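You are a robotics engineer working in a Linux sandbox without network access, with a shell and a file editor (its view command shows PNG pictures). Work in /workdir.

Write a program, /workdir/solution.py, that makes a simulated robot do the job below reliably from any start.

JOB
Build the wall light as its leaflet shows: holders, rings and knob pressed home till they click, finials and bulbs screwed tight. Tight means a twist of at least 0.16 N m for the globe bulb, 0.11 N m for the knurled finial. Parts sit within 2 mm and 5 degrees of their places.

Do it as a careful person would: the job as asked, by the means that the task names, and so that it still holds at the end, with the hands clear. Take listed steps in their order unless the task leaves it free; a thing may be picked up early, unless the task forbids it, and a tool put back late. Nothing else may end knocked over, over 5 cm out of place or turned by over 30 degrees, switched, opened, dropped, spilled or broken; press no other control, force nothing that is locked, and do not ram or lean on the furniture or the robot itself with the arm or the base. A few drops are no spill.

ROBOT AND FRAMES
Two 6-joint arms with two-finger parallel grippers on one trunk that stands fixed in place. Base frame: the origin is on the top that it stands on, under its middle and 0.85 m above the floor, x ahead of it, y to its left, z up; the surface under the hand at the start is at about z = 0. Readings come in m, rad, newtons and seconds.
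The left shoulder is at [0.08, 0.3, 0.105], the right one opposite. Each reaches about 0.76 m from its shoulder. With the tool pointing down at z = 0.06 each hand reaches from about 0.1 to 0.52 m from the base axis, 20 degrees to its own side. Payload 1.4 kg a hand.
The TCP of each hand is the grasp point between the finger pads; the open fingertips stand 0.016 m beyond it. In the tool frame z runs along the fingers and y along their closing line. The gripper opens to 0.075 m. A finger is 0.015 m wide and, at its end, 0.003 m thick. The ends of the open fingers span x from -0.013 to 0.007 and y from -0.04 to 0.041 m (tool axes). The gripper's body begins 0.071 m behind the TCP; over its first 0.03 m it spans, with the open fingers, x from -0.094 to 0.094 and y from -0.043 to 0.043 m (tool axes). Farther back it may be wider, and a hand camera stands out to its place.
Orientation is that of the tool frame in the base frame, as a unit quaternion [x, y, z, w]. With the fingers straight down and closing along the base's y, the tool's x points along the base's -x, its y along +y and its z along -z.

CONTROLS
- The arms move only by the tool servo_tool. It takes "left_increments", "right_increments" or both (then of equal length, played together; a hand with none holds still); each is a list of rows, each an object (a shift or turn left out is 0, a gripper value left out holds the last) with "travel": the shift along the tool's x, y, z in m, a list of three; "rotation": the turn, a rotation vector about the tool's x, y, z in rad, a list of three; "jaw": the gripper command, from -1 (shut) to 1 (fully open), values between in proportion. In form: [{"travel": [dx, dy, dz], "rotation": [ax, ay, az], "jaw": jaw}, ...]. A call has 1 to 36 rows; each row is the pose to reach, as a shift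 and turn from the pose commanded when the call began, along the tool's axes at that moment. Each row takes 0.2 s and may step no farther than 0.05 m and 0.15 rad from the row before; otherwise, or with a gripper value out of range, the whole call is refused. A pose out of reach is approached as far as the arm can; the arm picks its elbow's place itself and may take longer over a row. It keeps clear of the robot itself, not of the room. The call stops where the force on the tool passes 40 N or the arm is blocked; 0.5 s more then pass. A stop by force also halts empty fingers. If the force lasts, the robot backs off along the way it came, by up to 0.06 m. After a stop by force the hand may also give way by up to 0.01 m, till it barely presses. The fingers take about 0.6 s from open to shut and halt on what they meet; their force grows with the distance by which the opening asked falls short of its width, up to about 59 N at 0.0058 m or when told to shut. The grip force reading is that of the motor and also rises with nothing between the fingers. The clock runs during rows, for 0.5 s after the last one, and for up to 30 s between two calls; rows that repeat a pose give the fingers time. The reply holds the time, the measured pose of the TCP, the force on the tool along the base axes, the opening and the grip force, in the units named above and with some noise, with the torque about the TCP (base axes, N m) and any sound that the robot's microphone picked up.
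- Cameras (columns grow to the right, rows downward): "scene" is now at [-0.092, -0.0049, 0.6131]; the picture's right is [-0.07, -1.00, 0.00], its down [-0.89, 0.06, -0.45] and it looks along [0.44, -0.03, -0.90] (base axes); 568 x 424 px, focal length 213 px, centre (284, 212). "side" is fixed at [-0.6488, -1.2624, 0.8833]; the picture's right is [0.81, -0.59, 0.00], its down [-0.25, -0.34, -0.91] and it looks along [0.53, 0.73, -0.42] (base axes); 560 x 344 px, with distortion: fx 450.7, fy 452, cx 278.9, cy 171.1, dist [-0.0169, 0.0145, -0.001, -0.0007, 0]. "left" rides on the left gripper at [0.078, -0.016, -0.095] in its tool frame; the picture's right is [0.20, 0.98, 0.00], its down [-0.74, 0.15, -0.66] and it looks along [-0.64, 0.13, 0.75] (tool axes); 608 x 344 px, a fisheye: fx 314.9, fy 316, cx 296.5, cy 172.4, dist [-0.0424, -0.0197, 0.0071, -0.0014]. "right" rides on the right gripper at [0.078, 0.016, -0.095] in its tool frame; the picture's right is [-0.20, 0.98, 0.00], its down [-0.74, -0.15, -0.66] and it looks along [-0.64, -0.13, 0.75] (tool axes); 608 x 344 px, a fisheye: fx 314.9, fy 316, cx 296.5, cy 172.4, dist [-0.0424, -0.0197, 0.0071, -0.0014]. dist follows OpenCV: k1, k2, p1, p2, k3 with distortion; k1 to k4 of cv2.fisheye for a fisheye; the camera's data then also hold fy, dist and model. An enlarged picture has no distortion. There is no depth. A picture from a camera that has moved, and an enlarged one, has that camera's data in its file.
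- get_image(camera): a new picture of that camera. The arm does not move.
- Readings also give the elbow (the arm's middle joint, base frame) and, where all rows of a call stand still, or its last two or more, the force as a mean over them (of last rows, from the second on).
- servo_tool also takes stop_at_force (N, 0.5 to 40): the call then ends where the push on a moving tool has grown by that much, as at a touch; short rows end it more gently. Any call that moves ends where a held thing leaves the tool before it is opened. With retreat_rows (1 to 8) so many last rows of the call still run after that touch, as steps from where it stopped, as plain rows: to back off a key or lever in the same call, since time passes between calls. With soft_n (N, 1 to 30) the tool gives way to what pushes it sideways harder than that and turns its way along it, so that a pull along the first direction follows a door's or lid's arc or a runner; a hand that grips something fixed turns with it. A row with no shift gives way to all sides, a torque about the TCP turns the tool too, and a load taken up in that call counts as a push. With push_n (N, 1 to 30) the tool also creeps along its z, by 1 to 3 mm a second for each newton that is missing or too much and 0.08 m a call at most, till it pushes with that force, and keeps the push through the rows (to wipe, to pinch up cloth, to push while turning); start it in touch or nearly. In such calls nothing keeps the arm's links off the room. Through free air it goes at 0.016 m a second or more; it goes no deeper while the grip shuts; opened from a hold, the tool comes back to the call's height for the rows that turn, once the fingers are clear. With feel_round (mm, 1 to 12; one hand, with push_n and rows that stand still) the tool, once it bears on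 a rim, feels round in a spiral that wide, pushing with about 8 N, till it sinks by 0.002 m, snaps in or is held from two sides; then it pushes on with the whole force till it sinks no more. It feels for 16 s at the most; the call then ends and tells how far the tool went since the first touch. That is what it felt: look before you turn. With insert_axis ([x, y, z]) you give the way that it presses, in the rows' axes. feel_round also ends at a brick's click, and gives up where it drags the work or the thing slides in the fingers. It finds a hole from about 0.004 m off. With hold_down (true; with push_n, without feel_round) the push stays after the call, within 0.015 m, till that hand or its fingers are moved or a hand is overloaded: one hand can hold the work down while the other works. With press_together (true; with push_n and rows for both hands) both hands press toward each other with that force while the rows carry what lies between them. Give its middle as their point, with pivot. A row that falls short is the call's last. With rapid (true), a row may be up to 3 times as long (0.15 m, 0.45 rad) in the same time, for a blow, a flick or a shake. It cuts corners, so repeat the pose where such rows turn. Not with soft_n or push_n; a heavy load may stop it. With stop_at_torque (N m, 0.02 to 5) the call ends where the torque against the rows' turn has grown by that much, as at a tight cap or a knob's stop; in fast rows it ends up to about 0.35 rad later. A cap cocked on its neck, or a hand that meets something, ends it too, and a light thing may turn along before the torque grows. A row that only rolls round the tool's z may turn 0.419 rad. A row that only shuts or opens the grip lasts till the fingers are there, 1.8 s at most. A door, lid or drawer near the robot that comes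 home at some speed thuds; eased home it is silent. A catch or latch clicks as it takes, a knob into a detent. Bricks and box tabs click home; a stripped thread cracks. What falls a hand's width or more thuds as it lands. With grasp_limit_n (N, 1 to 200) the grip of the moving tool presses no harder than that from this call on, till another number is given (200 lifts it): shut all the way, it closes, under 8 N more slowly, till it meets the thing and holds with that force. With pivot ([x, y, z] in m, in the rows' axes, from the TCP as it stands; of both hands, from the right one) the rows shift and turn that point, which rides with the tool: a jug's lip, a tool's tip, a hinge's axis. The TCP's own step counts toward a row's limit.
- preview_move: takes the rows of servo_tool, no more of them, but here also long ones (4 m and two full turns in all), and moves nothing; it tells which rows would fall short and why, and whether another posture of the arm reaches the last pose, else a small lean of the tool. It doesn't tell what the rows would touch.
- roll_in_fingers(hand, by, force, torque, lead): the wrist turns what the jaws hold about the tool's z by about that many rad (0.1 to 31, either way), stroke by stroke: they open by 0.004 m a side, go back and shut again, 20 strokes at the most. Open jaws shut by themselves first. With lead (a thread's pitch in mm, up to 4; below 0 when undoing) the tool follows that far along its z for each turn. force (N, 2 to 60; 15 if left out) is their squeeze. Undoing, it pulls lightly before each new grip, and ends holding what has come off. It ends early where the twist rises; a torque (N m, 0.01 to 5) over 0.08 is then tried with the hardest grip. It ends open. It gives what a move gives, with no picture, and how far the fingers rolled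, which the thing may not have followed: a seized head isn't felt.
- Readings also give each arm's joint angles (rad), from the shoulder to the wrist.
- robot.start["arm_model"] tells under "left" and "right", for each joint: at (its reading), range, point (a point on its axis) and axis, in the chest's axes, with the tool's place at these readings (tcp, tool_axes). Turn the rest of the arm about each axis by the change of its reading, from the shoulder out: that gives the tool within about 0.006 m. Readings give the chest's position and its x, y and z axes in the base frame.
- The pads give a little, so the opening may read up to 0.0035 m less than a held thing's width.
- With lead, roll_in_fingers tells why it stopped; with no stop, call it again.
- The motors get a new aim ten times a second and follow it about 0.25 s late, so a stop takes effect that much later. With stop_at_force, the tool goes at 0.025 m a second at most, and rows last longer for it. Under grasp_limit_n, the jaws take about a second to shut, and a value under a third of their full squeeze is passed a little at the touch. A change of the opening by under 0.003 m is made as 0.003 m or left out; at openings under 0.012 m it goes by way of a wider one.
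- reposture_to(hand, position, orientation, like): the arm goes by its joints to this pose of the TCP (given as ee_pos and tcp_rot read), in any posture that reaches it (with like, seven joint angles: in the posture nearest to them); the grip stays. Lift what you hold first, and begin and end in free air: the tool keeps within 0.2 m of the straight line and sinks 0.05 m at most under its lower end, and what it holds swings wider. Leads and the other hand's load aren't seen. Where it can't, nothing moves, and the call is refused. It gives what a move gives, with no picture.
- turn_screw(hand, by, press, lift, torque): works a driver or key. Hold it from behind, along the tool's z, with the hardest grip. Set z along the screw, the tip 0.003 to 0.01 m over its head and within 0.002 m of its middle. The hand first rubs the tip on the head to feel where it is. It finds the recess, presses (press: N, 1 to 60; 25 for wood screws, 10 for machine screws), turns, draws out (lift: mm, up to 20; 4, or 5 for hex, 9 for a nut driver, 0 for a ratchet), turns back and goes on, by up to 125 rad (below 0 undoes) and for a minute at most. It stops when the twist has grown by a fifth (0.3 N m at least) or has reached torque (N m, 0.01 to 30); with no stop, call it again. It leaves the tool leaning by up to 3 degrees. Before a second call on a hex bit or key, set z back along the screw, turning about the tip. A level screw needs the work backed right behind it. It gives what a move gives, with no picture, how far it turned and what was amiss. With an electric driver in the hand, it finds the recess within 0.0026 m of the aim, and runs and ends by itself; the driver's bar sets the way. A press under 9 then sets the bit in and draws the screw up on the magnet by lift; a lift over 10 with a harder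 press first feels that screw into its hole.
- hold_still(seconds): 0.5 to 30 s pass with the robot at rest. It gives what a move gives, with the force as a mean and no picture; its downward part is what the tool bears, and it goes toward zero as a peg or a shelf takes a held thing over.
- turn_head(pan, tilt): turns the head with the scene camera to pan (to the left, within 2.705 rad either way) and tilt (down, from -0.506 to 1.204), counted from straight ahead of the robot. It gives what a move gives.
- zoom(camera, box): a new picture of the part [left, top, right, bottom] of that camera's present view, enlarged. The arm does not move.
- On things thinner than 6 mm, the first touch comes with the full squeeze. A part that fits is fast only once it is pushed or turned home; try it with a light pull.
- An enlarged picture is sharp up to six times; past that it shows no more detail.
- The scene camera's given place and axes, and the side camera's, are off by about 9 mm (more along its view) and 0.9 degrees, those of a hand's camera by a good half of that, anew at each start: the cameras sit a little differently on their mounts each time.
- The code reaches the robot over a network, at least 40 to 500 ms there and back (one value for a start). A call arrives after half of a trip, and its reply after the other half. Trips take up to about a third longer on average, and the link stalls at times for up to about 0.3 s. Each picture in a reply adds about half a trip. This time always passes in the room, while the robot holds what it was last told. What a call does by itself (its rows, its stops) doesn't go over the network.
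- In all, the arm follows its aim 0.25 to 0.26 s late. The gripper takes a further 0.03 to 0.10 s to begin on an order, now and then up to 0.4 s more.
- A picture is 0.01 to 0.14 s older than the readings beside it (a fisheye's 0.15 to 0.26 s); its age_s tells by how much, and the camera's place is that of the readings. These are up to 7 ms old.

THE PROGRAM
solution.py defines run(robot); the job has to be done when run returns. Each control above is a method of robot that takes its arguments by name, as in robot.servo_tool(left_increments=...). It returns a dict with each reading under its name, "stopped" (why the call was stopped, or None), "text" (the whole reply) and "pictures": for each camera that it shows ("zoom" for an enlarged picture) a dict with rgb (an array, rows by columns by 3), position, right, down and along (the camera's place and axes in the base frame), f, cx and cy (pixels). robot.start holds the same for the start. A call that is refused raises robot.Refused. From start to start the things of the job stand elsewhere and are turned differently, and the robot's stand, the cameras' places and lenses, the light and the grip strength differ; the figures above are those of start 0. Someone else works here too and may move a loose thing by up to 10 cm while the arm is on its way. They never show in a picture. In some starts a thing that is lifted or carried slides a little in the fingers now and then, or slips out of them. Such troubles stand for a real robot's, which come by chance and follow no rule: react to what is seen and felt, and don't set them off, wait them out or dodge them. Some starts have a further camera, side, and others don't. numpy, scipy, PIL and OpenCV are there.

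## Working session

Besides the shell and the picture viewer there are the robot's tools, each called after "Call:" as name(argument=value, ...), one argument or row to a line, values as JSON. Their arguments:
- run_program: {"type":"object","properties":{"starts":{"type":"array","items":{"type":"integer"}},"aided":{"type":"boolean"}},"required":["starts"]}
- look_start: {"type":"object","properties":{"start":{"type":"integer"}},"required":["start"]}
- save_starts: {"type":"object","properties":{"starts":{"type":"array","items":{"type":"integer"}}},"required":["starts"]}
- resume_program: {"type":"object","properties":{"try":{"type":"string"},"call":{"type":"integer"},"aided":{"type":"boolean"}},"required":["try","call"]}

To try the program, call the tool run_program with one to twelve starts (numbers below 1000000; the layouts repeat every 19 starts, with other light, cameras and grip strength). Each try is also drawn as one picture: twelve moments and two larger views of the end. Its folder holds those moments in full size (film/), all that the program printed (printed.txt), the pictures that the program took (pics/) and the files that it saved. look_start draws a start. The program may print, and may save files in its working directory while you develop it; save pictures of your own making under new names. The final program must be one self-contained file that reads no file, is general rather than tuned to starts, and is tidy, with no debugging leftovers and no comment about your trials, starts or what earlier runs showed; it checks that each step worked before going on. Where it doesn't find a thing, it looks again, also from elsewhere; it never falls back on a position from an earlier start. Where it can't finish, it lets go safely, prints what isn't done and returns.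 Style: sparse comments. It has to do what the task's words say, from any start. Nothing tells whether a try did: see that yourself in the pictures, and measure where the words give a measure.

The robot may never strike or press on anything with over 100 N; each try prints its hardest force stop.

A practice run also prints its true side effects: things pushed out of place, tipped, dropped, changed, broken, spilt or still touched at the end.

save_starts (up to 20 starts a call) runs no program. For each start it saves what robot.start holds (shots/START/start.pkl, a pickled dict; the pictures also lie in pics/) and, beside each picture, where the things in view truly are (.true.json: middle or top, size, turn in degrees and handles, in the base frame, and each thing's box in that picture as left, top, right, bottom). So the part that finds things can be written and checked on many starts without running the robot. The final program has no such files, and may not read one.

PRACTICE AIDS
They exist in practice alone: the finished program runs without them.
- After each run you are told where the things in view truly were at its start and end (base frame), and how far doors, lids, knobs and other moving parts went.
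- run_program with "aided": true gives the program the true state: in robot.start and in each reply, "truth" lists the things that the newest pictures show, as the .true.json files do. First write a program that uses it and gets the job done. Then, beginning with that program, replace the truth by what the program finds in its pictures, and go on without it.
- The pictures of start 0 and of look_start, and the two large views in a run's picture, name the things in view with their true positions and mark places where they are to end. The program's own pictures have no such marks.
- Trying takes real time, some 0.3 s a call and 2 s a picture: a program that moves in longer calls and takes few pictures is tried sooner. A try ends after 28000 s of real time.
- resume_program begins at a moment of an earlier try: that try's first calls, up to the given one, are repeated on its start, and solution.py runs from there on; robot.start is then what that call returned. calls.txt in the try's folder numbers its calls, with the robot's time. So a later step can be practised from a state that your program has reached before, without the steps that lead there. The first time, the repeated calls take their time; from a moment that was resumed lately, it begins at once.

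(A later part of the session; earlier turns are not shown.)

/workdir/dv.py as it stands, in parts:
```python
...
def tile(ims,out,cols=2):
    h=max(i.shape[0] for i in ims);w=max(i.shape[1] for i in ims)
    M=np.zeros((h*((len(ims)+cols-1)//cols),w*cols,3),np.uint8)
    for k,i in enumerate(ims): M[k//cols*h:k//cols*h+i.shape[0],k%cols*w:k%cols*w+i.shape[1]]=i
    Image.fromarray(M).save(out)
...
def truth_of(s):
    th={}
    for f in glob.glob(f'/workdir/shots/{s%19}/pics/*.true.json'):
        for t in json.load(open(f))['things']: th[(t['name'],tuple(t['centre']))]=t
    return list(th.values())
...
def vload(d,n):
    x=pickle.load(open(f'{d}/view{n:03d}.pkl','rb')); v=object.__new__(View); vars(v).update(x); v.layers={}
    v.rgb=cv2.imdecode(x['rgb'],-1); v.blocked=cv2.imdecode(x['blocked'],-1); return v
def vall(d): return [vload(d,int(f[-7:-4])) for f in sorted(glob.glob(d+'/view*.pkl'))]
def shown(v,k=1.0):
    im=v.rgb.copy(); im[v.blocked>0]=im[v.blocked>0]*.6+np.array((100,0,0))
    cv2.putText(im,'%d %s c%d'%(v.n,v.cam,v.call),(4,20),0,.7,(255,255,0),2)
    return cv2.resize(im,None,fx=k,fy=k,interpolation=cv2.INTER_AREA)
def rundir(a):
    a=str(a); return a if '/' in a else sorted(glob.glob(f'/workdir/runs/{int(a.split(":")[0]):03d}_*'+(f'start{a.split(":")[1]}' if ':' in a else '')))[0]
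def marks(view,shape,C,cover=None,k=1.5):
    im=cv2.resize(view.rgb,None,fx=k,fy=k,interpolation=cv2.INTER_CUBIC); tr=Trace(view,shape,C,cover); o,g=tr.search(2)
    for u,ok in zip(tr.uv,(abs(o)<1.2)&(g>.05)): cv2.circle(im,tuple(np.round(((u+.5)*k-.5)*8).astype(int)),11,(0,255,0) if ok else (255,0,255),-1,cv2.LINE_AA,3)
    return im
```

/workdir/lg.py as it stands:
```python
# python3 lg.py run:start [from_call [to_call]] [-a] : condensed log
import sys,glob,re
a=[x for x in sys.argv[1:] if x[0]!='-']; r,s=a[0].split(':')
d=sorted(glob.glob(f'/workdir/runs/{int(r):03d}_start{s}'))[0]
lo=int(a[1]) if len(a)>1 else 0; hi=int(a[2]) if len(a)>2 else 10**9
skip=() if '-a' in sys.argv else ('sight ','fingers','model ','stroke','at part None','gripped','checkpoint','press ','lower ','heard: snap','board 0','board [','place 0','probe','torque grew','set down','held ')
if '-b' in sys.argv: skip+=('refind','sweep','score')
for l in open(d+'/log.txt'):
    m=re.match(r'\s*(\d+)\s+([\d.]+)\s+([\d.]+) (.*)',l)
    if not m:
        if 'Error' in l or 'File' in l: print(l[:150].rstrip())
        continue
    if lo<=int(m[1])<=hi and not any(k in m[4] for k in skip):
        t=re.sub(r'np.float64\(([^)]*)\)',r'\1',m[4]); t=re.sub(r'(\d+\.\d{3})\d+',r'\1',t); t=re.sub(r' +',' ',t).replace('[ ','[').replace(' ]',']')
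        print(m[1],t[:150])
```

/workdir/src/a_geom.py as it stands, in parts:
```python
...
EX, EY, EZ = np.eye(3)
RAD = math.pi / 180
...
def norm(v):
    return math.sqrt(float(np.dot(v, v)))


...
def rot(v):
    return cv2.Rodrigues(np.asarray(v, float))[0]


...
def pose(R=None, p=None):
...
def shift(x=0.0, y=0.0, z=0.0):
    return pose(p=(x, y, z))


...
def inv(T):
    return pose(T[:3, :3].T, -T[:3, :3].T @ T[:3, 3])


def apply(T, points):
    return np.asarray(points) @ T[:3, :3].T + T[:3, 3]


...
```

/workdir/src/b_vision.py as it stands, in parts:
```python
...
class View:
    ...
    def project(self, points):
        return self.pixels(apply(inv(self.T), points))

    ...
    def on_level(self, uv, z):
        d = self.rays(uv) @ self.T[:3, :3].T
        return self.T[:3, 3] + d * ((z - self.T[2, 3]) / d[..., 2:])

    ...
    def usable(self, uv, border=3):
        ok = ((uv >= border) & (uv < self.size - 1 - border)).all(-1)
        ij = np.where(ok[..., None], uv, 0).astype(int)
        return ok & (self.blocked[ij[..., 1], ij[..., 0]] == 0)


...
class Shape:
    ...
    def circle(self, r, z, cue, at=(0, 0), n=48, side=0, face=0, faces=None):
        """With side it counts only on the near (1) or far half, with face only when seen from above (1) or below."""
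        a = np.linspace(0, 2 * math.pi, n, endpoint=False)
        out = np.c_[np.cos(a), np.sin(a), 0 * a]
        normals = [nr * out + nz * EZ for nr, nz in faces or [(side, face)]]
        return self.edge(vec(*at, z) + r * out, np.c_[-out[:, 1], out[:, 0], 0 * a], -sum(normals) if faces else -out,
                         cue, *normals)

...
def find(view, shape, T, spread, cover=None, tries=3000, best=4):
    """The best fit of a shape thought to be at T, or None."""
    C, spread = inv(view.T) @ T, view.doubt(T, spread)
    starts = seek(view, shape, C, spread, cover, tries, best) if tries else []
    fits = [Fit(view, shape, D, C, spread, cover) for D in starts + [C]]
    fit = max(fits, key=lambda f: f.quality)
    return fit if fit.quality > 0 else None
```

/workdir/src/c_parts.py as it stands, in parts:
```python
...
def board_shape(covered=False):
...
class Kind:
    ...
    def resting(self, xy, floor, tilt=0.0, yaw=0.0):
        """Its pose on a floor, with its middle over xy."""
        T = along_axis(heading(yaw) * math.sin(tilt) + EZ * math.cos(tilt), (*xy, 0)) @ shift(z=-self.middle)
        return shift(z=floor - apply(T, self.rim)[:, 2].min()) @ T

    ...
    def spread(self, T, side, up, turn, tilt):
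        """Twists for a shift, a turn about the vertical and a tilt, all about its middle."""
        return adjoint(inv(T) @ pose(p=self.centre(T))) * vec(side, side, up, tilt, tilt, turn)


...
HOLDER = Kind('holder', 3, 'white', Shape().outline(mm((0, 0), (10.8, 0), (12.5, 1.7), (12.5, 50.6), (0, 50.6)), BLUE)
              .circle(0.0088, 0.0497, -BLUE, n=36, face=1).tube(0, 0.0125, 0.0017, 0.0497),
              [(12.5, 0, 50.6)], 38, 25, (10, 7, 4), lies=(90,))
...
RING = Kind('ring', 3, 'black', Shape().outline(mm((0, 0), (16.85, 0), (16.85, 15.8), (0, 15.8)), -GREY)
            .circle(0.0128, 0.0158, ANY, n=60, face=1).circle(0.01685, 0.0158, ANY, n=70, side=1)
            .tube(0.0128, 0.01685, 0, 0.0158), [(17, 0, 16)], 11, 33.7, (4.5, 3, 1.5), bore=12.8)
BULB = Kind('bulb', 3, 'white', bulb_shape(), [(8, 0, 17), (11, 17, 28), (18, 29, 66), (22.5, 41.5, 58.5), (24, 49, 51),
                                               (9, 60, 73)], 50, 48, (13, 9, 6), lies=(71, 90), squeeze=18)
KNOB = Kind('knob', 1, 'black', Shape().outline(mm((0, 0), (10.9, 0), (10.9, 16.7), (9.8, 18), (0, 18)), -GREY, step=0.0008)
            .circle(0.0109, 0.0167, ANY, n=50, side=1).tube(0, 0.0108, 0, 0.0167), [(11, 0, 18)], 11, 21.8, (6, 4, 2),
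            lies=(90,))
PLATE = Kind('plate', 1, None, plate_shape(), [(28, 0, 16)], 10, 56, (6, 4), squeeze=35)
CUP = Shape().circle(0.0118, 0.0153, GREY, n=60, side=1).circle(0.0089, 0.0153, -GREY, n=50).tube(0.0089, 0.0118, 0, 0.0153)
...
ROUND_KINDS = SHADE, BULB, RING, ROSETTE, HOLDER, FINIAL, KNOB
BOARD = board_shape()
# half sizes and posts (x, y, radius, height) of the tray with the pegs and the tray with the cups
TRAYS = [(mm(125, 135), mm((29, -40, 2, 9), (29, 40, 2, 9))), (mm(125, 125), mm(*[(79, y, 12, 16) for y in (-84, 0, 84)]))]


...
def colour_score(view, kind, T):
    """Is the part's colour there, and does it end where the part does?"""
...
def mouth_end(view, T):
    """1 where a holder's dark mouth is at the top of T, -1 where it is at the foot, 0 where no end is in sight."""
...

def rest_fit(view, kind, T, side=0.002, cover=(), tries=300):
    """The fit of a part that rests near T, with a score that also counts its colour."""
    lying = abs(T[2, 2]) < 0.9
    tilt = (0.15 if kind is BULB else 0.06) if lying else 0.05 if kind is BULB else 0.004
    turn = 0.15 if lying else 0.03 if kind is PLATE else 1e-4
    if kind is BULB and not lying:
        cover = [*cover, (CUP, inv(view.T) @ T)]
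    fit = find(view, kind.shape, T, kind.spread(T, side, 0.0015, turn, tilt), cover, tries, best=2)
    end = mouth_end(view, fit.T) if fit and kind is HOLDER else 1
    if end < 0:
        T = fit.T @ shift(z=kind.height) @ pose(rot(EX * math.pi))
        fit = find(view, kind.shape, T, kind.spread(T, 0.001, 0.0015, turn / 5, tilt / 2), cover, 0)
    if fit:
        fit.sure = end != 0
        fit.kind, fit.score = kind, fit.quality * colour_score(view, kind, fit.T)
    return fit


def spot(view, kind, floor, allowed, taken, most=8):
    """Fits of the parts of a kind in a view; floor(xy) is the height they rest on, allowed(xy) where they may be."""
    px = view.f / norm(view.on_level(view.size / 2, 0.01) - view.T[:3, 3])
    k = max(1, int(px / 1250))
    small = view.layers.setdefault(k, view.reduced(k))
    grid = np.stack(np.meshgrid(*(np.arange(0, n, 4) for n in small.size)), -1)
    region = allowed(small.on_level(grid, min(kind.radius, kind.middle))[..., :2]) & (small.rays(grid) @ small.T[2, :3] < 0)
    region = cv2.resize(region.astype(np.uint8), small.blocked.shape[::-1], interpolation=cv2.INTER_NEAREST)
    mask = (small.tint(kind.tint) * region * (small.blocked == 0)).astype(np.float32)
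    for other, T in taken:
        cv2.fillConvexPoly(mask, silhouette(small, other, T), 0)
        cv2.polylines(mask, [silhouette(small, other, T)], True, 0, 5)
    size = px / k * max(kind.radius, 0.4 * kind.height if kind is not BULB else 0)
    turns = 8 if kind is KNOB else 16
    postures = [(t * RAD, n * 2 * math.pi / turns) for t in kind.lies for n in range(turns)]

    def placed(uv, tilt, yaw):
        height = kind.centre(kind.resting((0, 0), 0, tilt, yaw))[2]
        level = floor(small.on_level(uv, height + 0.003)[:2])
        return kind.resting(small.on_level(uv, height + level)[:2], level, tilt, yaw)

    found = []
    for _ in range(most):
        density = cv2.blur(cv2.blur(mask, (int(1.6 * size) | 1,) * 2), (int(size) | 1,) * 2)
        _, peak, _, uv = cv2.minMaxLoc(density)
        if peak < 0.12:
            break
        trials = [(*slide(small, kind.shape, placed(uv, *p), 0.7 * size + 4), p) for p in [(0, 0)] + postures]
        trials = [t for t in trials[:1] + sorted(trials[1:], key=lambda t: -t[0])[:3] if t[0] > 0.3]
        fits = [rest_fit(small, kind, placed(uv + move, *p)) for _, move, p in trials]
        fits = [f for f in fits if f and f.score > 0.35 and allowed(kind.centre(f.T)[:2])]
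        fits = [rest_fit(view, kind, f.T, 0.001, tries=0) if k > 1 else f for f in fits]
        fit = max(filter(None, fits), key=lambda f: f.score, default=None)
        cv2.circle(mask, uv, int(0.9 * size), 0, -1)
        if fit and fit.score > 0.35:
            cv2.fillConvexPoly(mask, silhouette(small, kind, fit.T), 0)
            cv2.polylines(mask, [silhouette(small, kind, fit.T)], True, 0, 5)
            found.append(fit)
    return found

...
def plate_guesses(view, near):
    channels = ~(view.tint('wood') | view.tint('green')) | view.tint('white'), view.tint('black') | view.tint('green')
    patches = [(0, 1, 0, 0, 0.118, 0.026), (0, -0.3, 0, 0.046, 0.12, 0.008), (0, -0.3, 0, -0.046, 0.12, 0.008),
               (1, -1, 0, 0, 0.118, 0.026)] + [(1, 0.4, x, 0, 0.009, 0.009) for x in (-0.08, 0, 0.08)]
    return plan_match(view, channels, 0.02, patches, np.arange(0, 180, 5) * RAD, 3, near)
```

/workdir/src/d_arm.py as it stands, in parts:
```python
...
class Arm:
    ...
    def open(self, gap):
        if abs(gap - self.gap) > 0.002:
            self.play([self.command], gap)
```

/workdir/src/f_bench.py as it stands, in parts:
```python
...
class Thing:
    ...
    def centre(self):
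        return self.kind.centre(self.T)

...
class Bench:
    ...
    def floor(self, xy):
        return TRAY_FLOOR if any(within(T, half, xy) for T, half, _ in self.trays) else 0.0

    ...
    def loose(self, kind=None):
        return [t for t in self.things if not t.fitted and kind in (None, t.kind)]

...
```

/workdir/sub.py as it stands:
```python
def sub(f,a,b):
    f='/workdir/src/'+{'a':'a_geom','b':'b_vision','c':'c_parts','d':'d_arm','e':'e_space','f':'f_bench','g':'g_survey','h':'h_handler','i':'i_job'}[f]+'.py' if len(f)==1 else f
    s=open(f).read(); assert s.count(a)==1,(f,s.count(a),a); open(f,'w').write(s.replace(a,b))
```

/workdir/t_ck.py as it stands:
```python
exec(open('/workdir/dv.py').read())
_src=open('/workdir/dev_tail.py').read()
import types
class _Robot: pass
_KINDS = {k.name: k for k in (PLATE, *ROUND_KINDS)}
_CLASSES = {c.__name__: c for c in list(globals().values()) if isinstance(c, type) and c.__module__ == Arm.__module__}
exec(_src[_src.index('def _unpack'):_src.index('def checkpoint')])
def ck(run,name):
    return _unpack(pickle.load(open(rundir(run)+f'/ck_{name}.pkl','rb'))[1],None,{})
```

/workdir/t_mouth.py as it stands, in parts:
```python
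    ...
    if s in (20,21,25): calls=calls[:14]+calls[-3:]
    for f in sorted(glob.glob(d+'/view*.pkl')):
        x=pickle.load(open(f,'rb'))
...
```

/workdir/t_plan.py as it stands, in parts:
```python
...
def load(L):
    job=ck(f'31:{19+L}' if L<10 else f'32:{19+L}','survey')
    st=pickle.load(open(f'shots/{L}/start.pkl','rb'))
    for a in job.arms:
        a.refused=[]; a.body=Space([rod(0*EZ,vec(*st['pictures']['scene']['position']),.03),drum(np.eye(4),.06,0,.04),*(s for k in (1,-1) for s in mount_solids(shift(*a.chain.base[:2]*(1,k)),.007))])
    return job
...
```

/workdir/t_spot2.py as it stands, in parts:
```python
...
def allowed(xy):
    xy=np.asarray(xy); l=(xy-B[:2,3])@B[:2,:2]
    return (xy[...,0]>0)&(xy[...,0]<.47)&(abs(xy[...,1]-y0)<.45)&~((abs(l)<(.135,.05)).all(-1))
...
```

View /workdir/tmp/a.png

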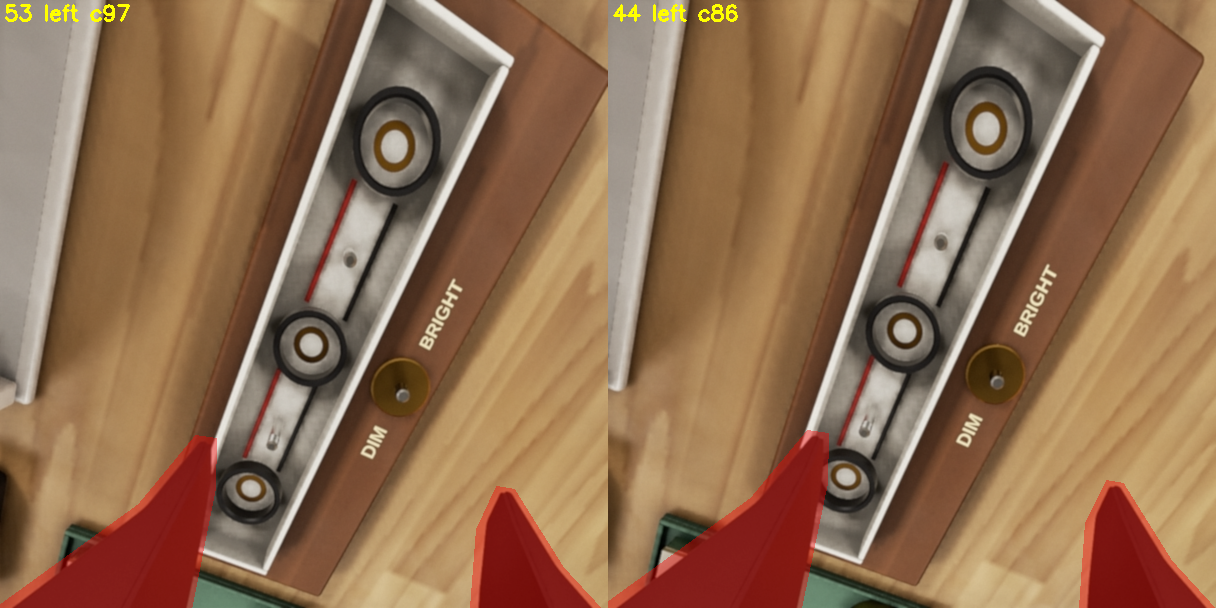

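```bash
cd /workdir && python3 - <<'E'
exec(open('/workdir/t_plan.py').read())
for L in (15,16):
    print(L,[(t['name'][:14],np.round(t['centre'],3).tolist()) for t in truth_of(L) if any(k in t['name'] for k in ('plate','holder'))])
    job=load(L)
    for t in job.bench.things:
        if t.kind in (PLATE,HOLDER): print('  ',t.kind.name,(t.centre*1e3).round(),t.T[:3,2].round(2),round(t.score,2),round(t.sharpness))
E
python3 lg.py 32:35 | tail -32 | cut -c1-150; python3 - <<'E'
from PIL import Image
a=Image.open('/workdir/runs/032_start34/film.png'); print(a.size)
E
ls shots/15/pics
```

```text
15 [('cover plate', [0.408, 0.34, 0.013]), ('lamp holder', [0.178, 0.205, 0.013]), ('lamp holder', [0.235, 0.308, 0.031]), ('lamp holder', [0.113, 0.482, 0.012])]
   plate [397. 334.  14.] [-0. -0.  1.] 0.99 1878
   holder [225. 303.  33.] [-0. -0.  1.] 1.0 1863
   holder [168. 199.  15.] [-0.21  0.98 -0.01] 1.0 2007
   holder [221. 521.  13.] [-1.  0. -0.] 0.51 1616
16 [('cover plate', [0.408, 0.59, 0.013]), ('lamp holder', [0.103, 0.478, 0.013]), ('lamp holder', [0.085, 0.642, 0.013]), ('lamp holder', [0.135, 0.55, 0.013])]
   holder [279. 681.  17.] [ 1.    0.02 -0.01] 0.53 1661
   holder [152. 542.  14.] [ 0.91  0.41 -0.04] 0.97 2343
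   holder [103. 633.  17.] [-0.96 -0.28 -0.03] 0.98 2023
   holder [120. 470.  16.] [-0.57  0.82 -0.  ] 1.0 2159
   plate [424. 278.  11.] [-0.01 -0.    1.  ] 0.58 1201
103  bulb [473.6 176.8 50.3] axis [-0.03 0.04 1.] score 0.36 sharp 1499 
103  bulb [404.2 64.4 55.8] axis [-0.01 0. 1.] score 0.86 sharp 1609 
103  bulb [430.7 -38.6 31.8] axis [-0.91 0.03 0.42] score 0.86 sharp 1369 
103  bulb [400.1 -103.5 58.] axis [-0.01 0. 1.] score 0.90 sharp 1432 
103  finial [369.7 533.1 28.1] axis [-0. -0. 1.] score 0.77 sharp 1926 
103  finial [370.6 612.4 27.9] axis [-0. -0. 1.] score 0.82 sharp 1761 
103  holder [278.5 681.2 17.3] axis [1. 0.02 -0.01] score 0.53 sharp 1661 
103  holder [152. 541.8 14.4] axis [0.91 0.41 -0.04] score 0.97 sharp 2343 
103  holder [103.1 633. 16.6] axis [-0.96 -0.28 -0.03] score 0.98 sharp 2023 
103  holder [120. 470.2 15.9] axis [-0.57 0.82 -0.] score 1.00 sharp 2159 
103  knob [430.9 582.7 16.2] axis [-0.98 -0.19 0.] score 0.80 sharp 1774 
103  knob [253. 667. 17.1] axis [-0.41 0.91 -0.04] score 1.00 sharp 1625 
103  plate [423.8 277.5 11.1] axis [-0.01 -0. 1.] score 0.58 sharp 1201 
103  ring [326.4 89.6 12.2] axis [-0. -0. 1.] score 0.93 sharp 1702 
103  ring [338.3 -67.2 12.] axis [-0. -0. 1.] score 0.75 sharp 1505 
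103  ring [344.3 -0.1 12.3] axis [-0. -0. 1.] score 0.99 sharp 1511 
103  rosette [321.7 573.5 9.3] axis [-0. -0. 1.] score 0.97 sharp 2092 
103  rosette [338.8 678.3 11.2] axis [-0. -0. 1.] score 0.88 sharp 1586 
103  rosette [319.3 474.7 10.4] axis [0. 0. 1.] score 0.93 sharp 1955 
103  shade [246.9 66.6 11.4] axis [-0. 0. 1.] score 1.00 sharp 1802 
103  shade [245.6 -21.6 11.6] axis [-0. 0. 1.] score 0.71 sharp 1617 
103  shade [244.4 -110. 11.5] axis [-0. -0. 1.] score 0.90 sharp 1589 
103 end
(1280, 1000)
000_left.json
000_left.png
000_left.true.json
000_right.json
000_right.png
000_right.true.json
000_scene.json
000_scene.png
000_scene.true.json
000_side.json
000_side.png
000_side.true.json
```

```bash
cd /workdir && python3 - <<'E'
exec(open('/workdir/t_plan.py').read())
ims=[]
for L,p,r in ((16,(.425,.582),80),(15,(.103,.476),30)):
    job=load(L); d=rundir(f'32:{19+L}'); b=job.bench
    vs=[v for v in vall(d) if v.n>28 and v.usable(v.project([(*p,.01)]),r).all()]
    print([v.n for v in vs])
    for v in vs[-3:]:
        if L==16:
            for T in plate_guesses(v,b.open_ground):
                f=rest_fit(v,PLATE,shift(z=b.floor(T[:2,3]))@T,.008,tries=2000); print(v.n,(T[:2,3]*1e3).round(),f and round(f.score,2))
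        ims.append(shown(v,.7))
tile(ims,'tmp/a.png',3)
E
```

```text
[32, 45]
32 [422. 580.] 0.61
32 [422. 608.] 0.3
32 [422. 584.] 0.25
45 [426. 612.] 0.32
45 [426. 584.] 0.63
45 [438. 624.] 0.19
[]
```

View /workdir/tmp/a.png

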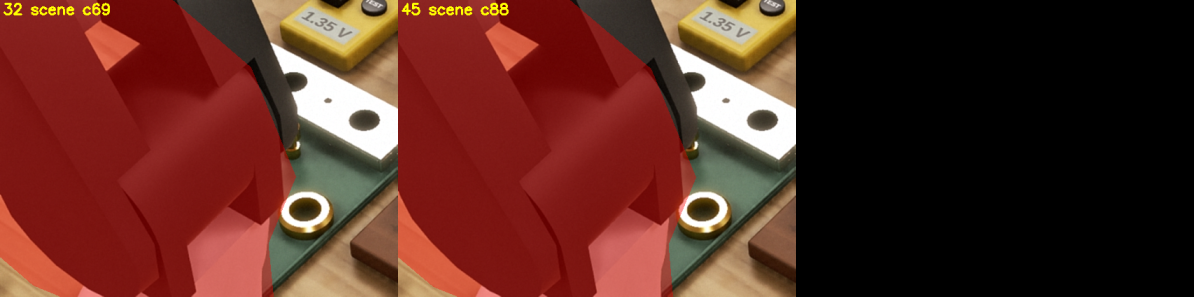

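```bash
cd /workdir && python3 - <<'E'
exec(open('/workdir/t_plan.py').read())
ims=[]
for L in range(19):
    job=load(L); d=rundir(f'31:{19+L}' if L<10 else f'32:{19+L}')
    ks=sorted(job.bench.loose(KNOB),key=lambda t:-t.score)
    print(L,[((t.centre*1e3).round().astype(int).tolist(),t.T[:3,2].round(2).tolist(),round(t.score,2)) for t in ks])
    t=ks[0]
    if t.upright and L>1: continue
    fs=sorted(glob.glob(d+'/view*.pkl'))
    best=[]
    for f in fs:
        x=pickle.load(open(f,'rb')); p=apply(inv(x['T']),t.centre)
        if p[2]>0 and abs(p[:2]/p[2]*x['f']).max()<200: best.append((x['f']/norm(p),x['n']))
    for _,n in sorted(best)[::-1][:3]:
        v=vload(d,n); uv=v.project(t.centre); s=v.f/norm(v.T[:3,3]-t.centre)*.022
        im=cv2.warpAffine(v.rgb,np.array([[100/s,0,100-100/s*uv[0]],[0,100/s,100-100/s*uv[1]]]),(200,200),flags=cv2.INTER_CUBIC)
        tip=(v.project(apply(t.T,EZ*.026))-uv)*100/s+100; cv2.circle(im,tuple(tip.astype(int)),3,(255,0,255),-1)
        im=(255*(im/255)**.6).astype(np.uint8)
        cv2.putText(im,'L%d v%d'%(L,n),(2,14),0,.5,(255,255,0),1); ims.append(im)
tile(ims,'tmp/a.png',6)
E
```

```text
0 [([165, 195, 9], [0.0, 0.0, 1.0], np.float64(0.99)), ([453, -284, 11], [0.01, -1.0, 0.03], np.float64(0.59))]
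1 [([232, 740, 7], [-0.0, 0.0, 1.0], np.float64(0.98)), ([118, 317, 9], [-0.0, 0.0, 1.0], np.float64(0.73))]
2 [([150, 443, 10], [0.83, 0.55, -0.05], np.float64(0.73)), ([126, -338, 11], [1.0, -0.07, 0.02], np.float64(0.68))]
3 [([147, 651, 8], [0.0, 0.0, 1.0], np.float64(1.0)), ([402, 78, 15], [0.96, 0.27, -0.01], np.float64(0.71))]
4 [([173, 685, 7], [0.0, 0.0, 1.0], np.float64(1.0)), ([391, -85, 17], [-0.99, 0.11, -0.01], np.float64(0.68))]
5 [([118, 618, 8], [0.0, 0.0, 1.0], np.float64(0.99)), ([386, 356, 17], [0.04, 1.0, 0.02], np.float64(0.55))]
6 [([162, 461, 6], [-0.0, 0.0, 1.0], np.float64(1.0)), ([396, -88, 16], [0.89, -0.46, 0.02], np.float64(0.54))]
7 [([181, 694, 11], [-0.99, 0.17, -0.04], np.float64(1.0)), ([441, 30, 16], [-0.03, -1.0, -0.03], np.float64(0.52))]
8 [([178, 578, 7], [0.0, 0.0, 1.0], np.float64(0.97)), ([42, 34, 11], [1.0, -0.01, -0.0], np.float64(0.6))]
9 [([169, 418, 7], [-0.0, 0.0, 1.0], np.float64(1.0)), ([416, 171, 12], [-0.19, 0.98, 0.04], np.float64(0.63))]
10 [([224, 518, 14], [0.0, 0.0, 1.0], np.float64(0.97)), ([391, 79, 15], [0.99, -0.12, 0.06], np.float64(0.63))]
11 [([173, 381, 7], [-0.0, 0.0, 1.0], np.float64(0.99)), ([116, 326, 9], [-0.0, 0.0, 1.0], np.float64(0.75))]
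12 [([141, 501, 10], [0.0, -0.0, 1.0], np.float64(0.99)), ([114, 323, 9], [-0.0, 0.0, 1.0], np.float64(0.73))]
13 [([144, 631, 10], [0.0, -0.0, 1.0], np.float64(0.97)), ([119, 319, 10], [-0.0, 0.0, 1.0], np.float64(0.66))]
14 [([64, 623, 7], [-0.0, 0.0, 1.0], np.float64(0.97)), ([390, 10, 15], [0.99, 0.08, 0.07], np.float64(0.58))]
15 [([165, 318, 9], [-0.0, -0.0, 1.0], np.float64(0.97)), ([115, -352, 11], [1.0, -0.04, 0.02], np.float64(0.77))]
16 [([253, 667, 17], [-0.41, 0.91, -0.04], np.float64(1.0)), ([431, 583, 16], [-0.98, -0.19, 0.0], np.float64(0.8))]
17 [([155, 482, 9], [-0.0, -0.0, 1.0], np.float64(0.99)), ([394, -226, 15], [0.13, 0.99, -0.03], np.float64(0.45))]
18 [([237, 615, 15], [-0.0, 0.0, 1.0], np.float64(0.97)), ([435, 25, 15], [-1.0, 0.07, -0.01], np.float64(0.58))]
```

View /workdir/tmp/a.png

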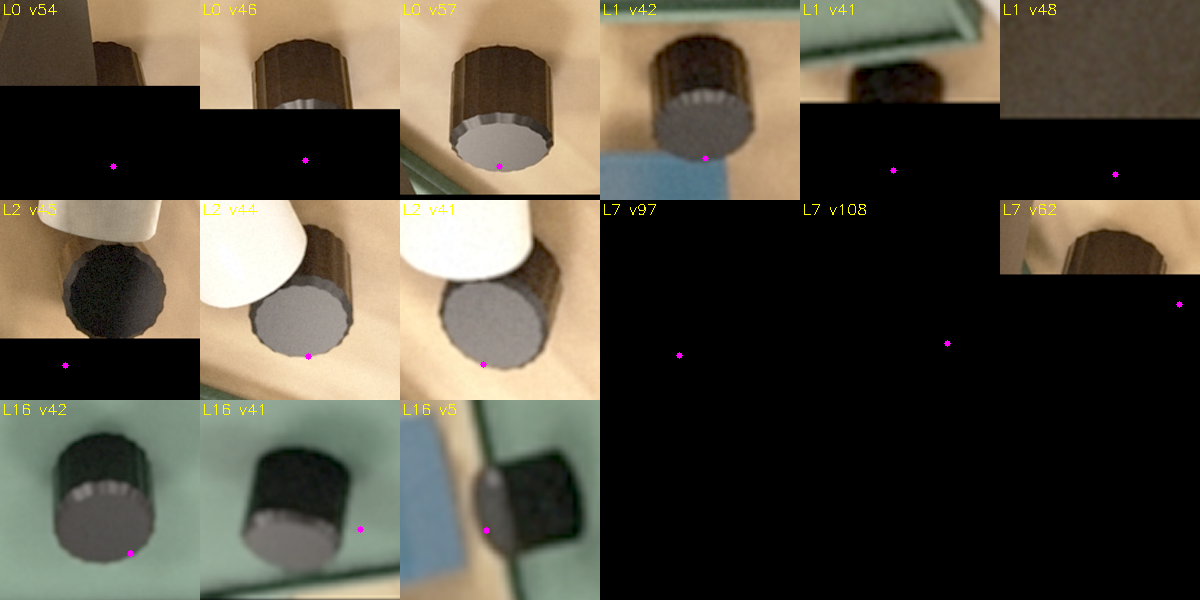

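```bash
cd /workdir && cat > t_knob.py <<'E'
exec(open('/workdir/t_plan.py').read())
ims=[]
for L in (2,7,16,0,5):
    job=load(L); d=rundir(f'31:{19+L}' if L<10 else f'32:{19+L}'); b=job.bench
    t=max(b.loose(KNOB),key=lambda t:t.score)
    for f in sorted(glob.glob(d+'/view*.pkl'))[28:]:
        x=pickle.load(open(f,'rb')); p=apply(inv(x['T']),t.centre)
        if p[2]<0 or x['f']/norm(p)<1400: continue
        v=vload(d,x['n'])
        if not v.usable(v.project([t.centre]),30).all(): continue
        fl=b.floor(t.centre[:2])
        up=rest_fit(v,KNOB,KNOB.resting(t.centre[:2],fl),.003,tries=1000)
        ly=max((rest_fit(v,KNOB,KNOB.resting(t.centre[:2],fl,math.pi/2,a*math.pi/6),.003) for a in range(12)),key=lambda f:f.score if f else 0)
        print(L,v.n,round(x['f']/norm(p)),'up',up and (round(up.score,2),up.count),'lying',ly and (round(ly.score,2),ly.count))
        if up and ly and len(ims)<12 and L in (2,7,16):
          for ft in (up,ly):
            im=marks(v,KNOB.shape,ft.C,k=3); uv=v.project(t.centre)*3; s=3*v.f/norm(p)*.02
            ims.append(cv2.warpAffine(im,np.array([[100/s,0,100-100/s*uv[0]],[0,100/s,100-100/s*uv[1]]]),(200,200)))
tile(ims,'tmp/a.png',6)
E
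python3 t_knob.py
```

```text
2 41 1919 up (np.float64(0.7), 105) lying (np.float64(0.72), 110)
2 44 4203 up (np.float64(0.66), 101) lying (np.float64(0.63), 97)
2 45 6125 up (np.float64(0.68), 91) lying (np.float64(0.51), 50)
7 40 1993 up (np.float64(0.88), 130) lying (np.float64(0.44), 66)
7 78 3121 up (np.float64(0.82), 125) lying (np.float64(0.67), 101)
7 79 1594 up (np.float64(0.96), 73) lying (np.float64(1.0), 73)
7 81 3239 up (np.float64(0.8), 82) lying (np.float64(0.75), 86)
16 40 1702 up (np.float64(0.82), 125) lying (np.float64(0.68), 104)
16 42 1903 up (np.float64(0.97), 146) lying (np.float64(0.85), 130)
16 43 1594 up (np.float64(0.99), 86) lying (np.float64(1.0), 84)
0 36 1609 up (np.float64(0.99), 151) lying (np.float64(0.84), 129)
0 37 1586 up (np.float64(0.99), 150) lying (np.float64(0.84), 129)
0 53 2738 up (np.float64(0.65), 98) lying (np.float64(0.58), 87)
0 57 3625 up (np.float64(0.78), 119) lying (np.float64(0.71), 107)
0 60 2642 up (np.float64(0.64), 96) lying (np.float64(0.59), 89)
0 64 2704 up (np.float64(0.64), 96) lying (np.float64(0.62), 95)
0 72 2773 up (np.float64(0.64), 98) lying (np.float64(0.59), 90)
0 84 1609 up (np.float64(0.99), 151) lying (np.float64(0.84), 129)
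0 85 1586 up (np.float64(0.99), 150) lying (np.float64(0.84), 128)
0 106 1700 up (np.float64(0.97), 147) lying (np.float64(0.87), 134)
5 40 1753 up (np.float64(0.99), 149) lying (np.float64(0.84), 128)
5 47 5156 up (np.float64(0.9), 111) lying (np.float64(0.73), 77)
5 72 5019 up (np.float64(0.69), 103) lying (np.float64(0.64), 97)
5 177 1430 up (np.float64(0.06), 46) lying (np.float64(0.42), 64)
5 179 1686 up (np.float64(0.3), 46) lying (np.float64(0.69), 105)
5 196 9137 up (np.float64(0.05), 37) lying (np.float64(0.07), 51)
5 197 8810 up (np.float64(0.06), 35) lying (np.float64(0.08), 39)
5 198 8970 up (np.float64(0.05), 32) lying (np.float64(0.07), 39)
5 199 8833 up (np.float64(0.04), 30) lying (np.float64(0.08), 46)
5 229 1693 up None lying (np.float64(0.01), 4)
5 231 1449 up None lying (np.float64(0.01), 5)
5 233 1990 up None lying (np.float64(0.01), 7)
```

View /workdir/tmp/a.png

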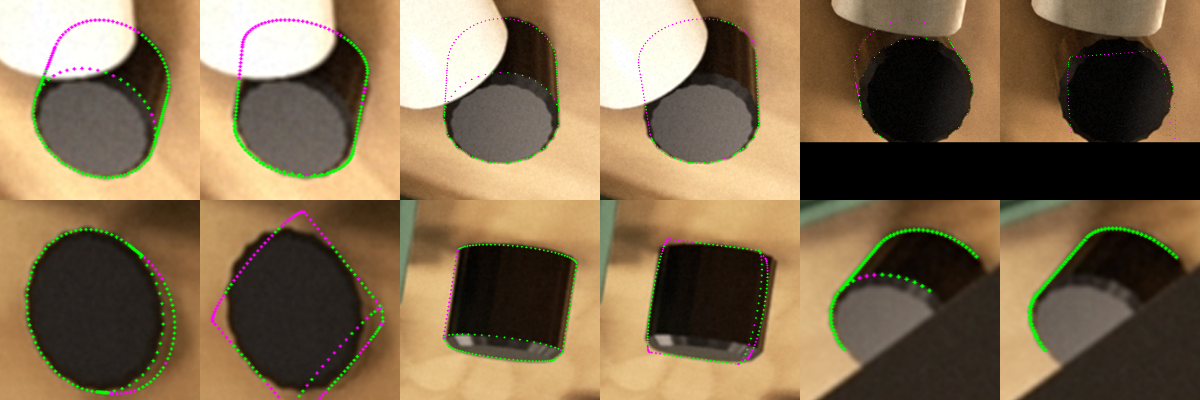

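```bash
cd /workdir && cp -r src tmp/src_bak3 && cat sub.py && python3 - <<'E'
exec(open('sub.py').read())
# --- parts
sub('c','''def rest_fit(view, kind, T, side=0.002, cover=(), tries=300):
    """The fit of a part that rests near T, with a score that also counts its colour."""
    lying = abs(T[2, 2]) < 0.9
    tilt = (0.15 if kind is BULB else 0.06) if lying else 0.05 if kind is BULB else 0.004
    turn = 0.15 if lying else 0.03 if kind is PLATE else 1e-4
    if kind is BULB and not lying:
        cover = [*cover, (CUP, inv(view.T) @ T)]
    fit = find(view, kind.shape, T, kind.spread(T, side, 0.0015, turn, tilt), cover, tries, best=2)
    end = mouth_end(view, fit.T) if fit and kind is HOLDER else 1
    if end < 0:
        T = fit.T @ shift(z=kind.height) @ pose(rot(EX * math.pi))
        fit = find(view, kind.shape, T, kind.spread(T, 0.001, 0.0015, turn / 5, tilt / 2), cover, 0)
    if fit:
        fit.sure = end != 0
        fit.kind, fit.score = kind, fit.quality * colour_score(view, kind, fit.T)
    return fit
''','''def rest_fit(view, kind, T, side=0.002, tries=300, among=None):
    """The fit of a part that rests near T, with a score that also counts its colour.
    With among, the shapes and poses of what it has fallen on, it may be askew and at another height."""
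    lying = abs(T[2, 2]) < 0.9
    tilt = 0.15 if among else (0.15 if kind is BULB else 0.06) if lying else 0.05 if kind is BULB else 0.004
    turn = 0.15 if lying or among else 0.03 if kind is PLATE else 1e-4
    cover = [(shape, inv(view.T) @ S) for shape, S in among or [(CUP, T)] * (kind is BULB and not lying)]
    fit = find(view, kind.shape, T, kind.spread(T, side, side if among else 0.0015, turn, tilt), cover, tries, best=2)
    end = mouth_end(view, fit.T) if fit and kind is HOLDER else 1
    if end < 0 or (fit and kind is RING and fit.T[2, 2] < 0):
        T = fit.T @ shift(z=kind.height) @ pose(rot(EX * math.pi))
        fit = find(view, kind.shape, T, kind.spread(T, 0.001, 0.0015, turn / 5, tilt / 2), cover, 0)
    if fit:
        fit.kind, fit.sure, fit.askew = kind, end != 0, bool(among)
        fit.score = fit.quality * colour_score(view, kind, fit.T) * (0.88 if kind is KNOB and fit.T[2, 2] < 0.9 else 1)
    return fit
''')
sub('c','''def spot(view, kind, floor, allowed, taken, most=8):''','''def spot(view, kind, floor, allowed, taken, most=8, among=None):''')
sub('c','''    postures = [(t * RAD, n * 2 * math.pi / turns) for t in kind.lies for n in range(turns)]

    def placed(uv, tilt, yaw):
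        height = kind.centre(kind.resting((0, 0), 0, tilt, yaw))[2]
        level = floor(small.on_level(uv, height + 0.003)[:2])
        return kind.resting(small.on_level(uv, height + level)[:2], level, tilt, yaw)
''','''    postures = [(t * RAD, n * 2 * math.pi / turns, 0) for t in kind.lies for n in range(turns)]
    if among:
        postures = [(t * RAD, n * 2 * math.pi / turns, up) for t, turns in TUMBLES for n in range(turns) for up in (0, 0.02)]

    def placed(uv, tilt, yaw, up):
        height, level = kind.centre(kind.resting((0, 0), 0, tilt, yaw))[2], 0.003
        for _ in range(2):
            level = floor(small.on_level(uv, height + level)[:2]) + up
        return kind.resting(small.on_level(uv, height + level)[:2], level, tilt, yaw)
''')
sub('c','''for p in [(0, 0)] + postures]
        trials = [t for t in trials[:1] + sorted(trials[1:], key=lambda t: -t[0])[:3] if t[0] > 0.3]
        fits = [rest_fit(small, kind, placed(uv + move, *p)) for _, move, p in trials]
        fits = [f for f in fits if f and f.score > 0.35 and allowed(kind.centre(f.T)[:2])]
        fits = [rest_fit(view, kind, f.T, 0.001, tries=0) if k > 1 else f for f in fits]''','''for p in [(0, 0, 0)] + postures]
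        trials = [t for t in trials[:1] + sorted(trials[1:], key=lambda t: -t[0])[:8 if among else 3] if t[0] > 0.3]
        fits = [rest_fit(small, kind, placed(uv + move, *p), *(0.006, 1000, among) * bool(among)) for _, move, p in trials]
        fits = [f for f in fits if f and f.score > 0.35 and allowed(kind.centre(f.T)[:2])]
        fits = [rest_fit(view, kind, f.T, 0.003 if among else 0.001, 0, among) if k > 1 else f for f in fits]''')
sub('c','''BOARD = board_shape()
''','''BOARD = board_shape()
# tilts in degrees, and into how many directions each is tried
TUMBLES = (0, 1), (22, 6), (45, 10), (68, 14), (90, 16), (112, 14), (135, 10), (158, 6), (180, 1)
''')
E
grep -n "rest_fit\|take_in\|spot(" src/*.py | cut -c1-170
```

```text
def sub(f,a,b):
    f='/workdir/src/'+{'a':'a_geom','b':'b_vision','c':'c_parts','d':'d_arm','e':'e_space','f':'f_bench','g':'g_survey','h':'h_handler','i':'i_job'}[f]+'.py' if len(f)==1 else f
    s=open(f).read(); assert s.count(a)==1,(f,s.count(a),a); open(f,'w').write(s.replace(a,b))
src/c_parts.py:180:def rest_fit(view, kind, T, side=0.002, tries=300, among=None):
src/c_parts.py:198:def spot(view, kind, floor, allowed, taken, most=8, among=None):
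src/c_parts.py:230:        fits = [rest_fit(small, kind, placed(uv + move, *p), *(0.006, 1000, among) * bool(among)) for _, move, p in trials]
src/c_parts.py:232:        fits = [rest_fit(view, kind, f.T, 0.003 if among else 0.001, 0, among) if k > 1 else f for f in fits]
src/f_bench.py:153:    def take_in(self, view, kinds, near=None, reach=0.0):
src/f_bench.py:158:            fits = [rest_fit(view, PLATE, shift(z=self.floor(T[:2, 3])) @ T, 0.008, tries=2000)
src/f_bench.py:164:            found += spot(view, kind, self.floor, allowed, taken)
src/g_survey.py:127:            self.bench.take_in(self.bench.look(vec(x, y, 0), 0.125), [k for k in kinds if k is not PLATE or x > 0.2])
src/g_survey.py:134:            self.bench.take_in(self.view_from_hand(arm, point, 0.13), kinds)
src/h_handler.py:171:        fits = [rest_fit(view, kind, thing.T, 0.003, tries=1500)]
src/h_handler.py:174:            fits += spot(view, kind, bench.floor, lambda xy: np.linalg.norm(xy - before.centre[:2], axis=-1) < 0.025, others, 2)
```

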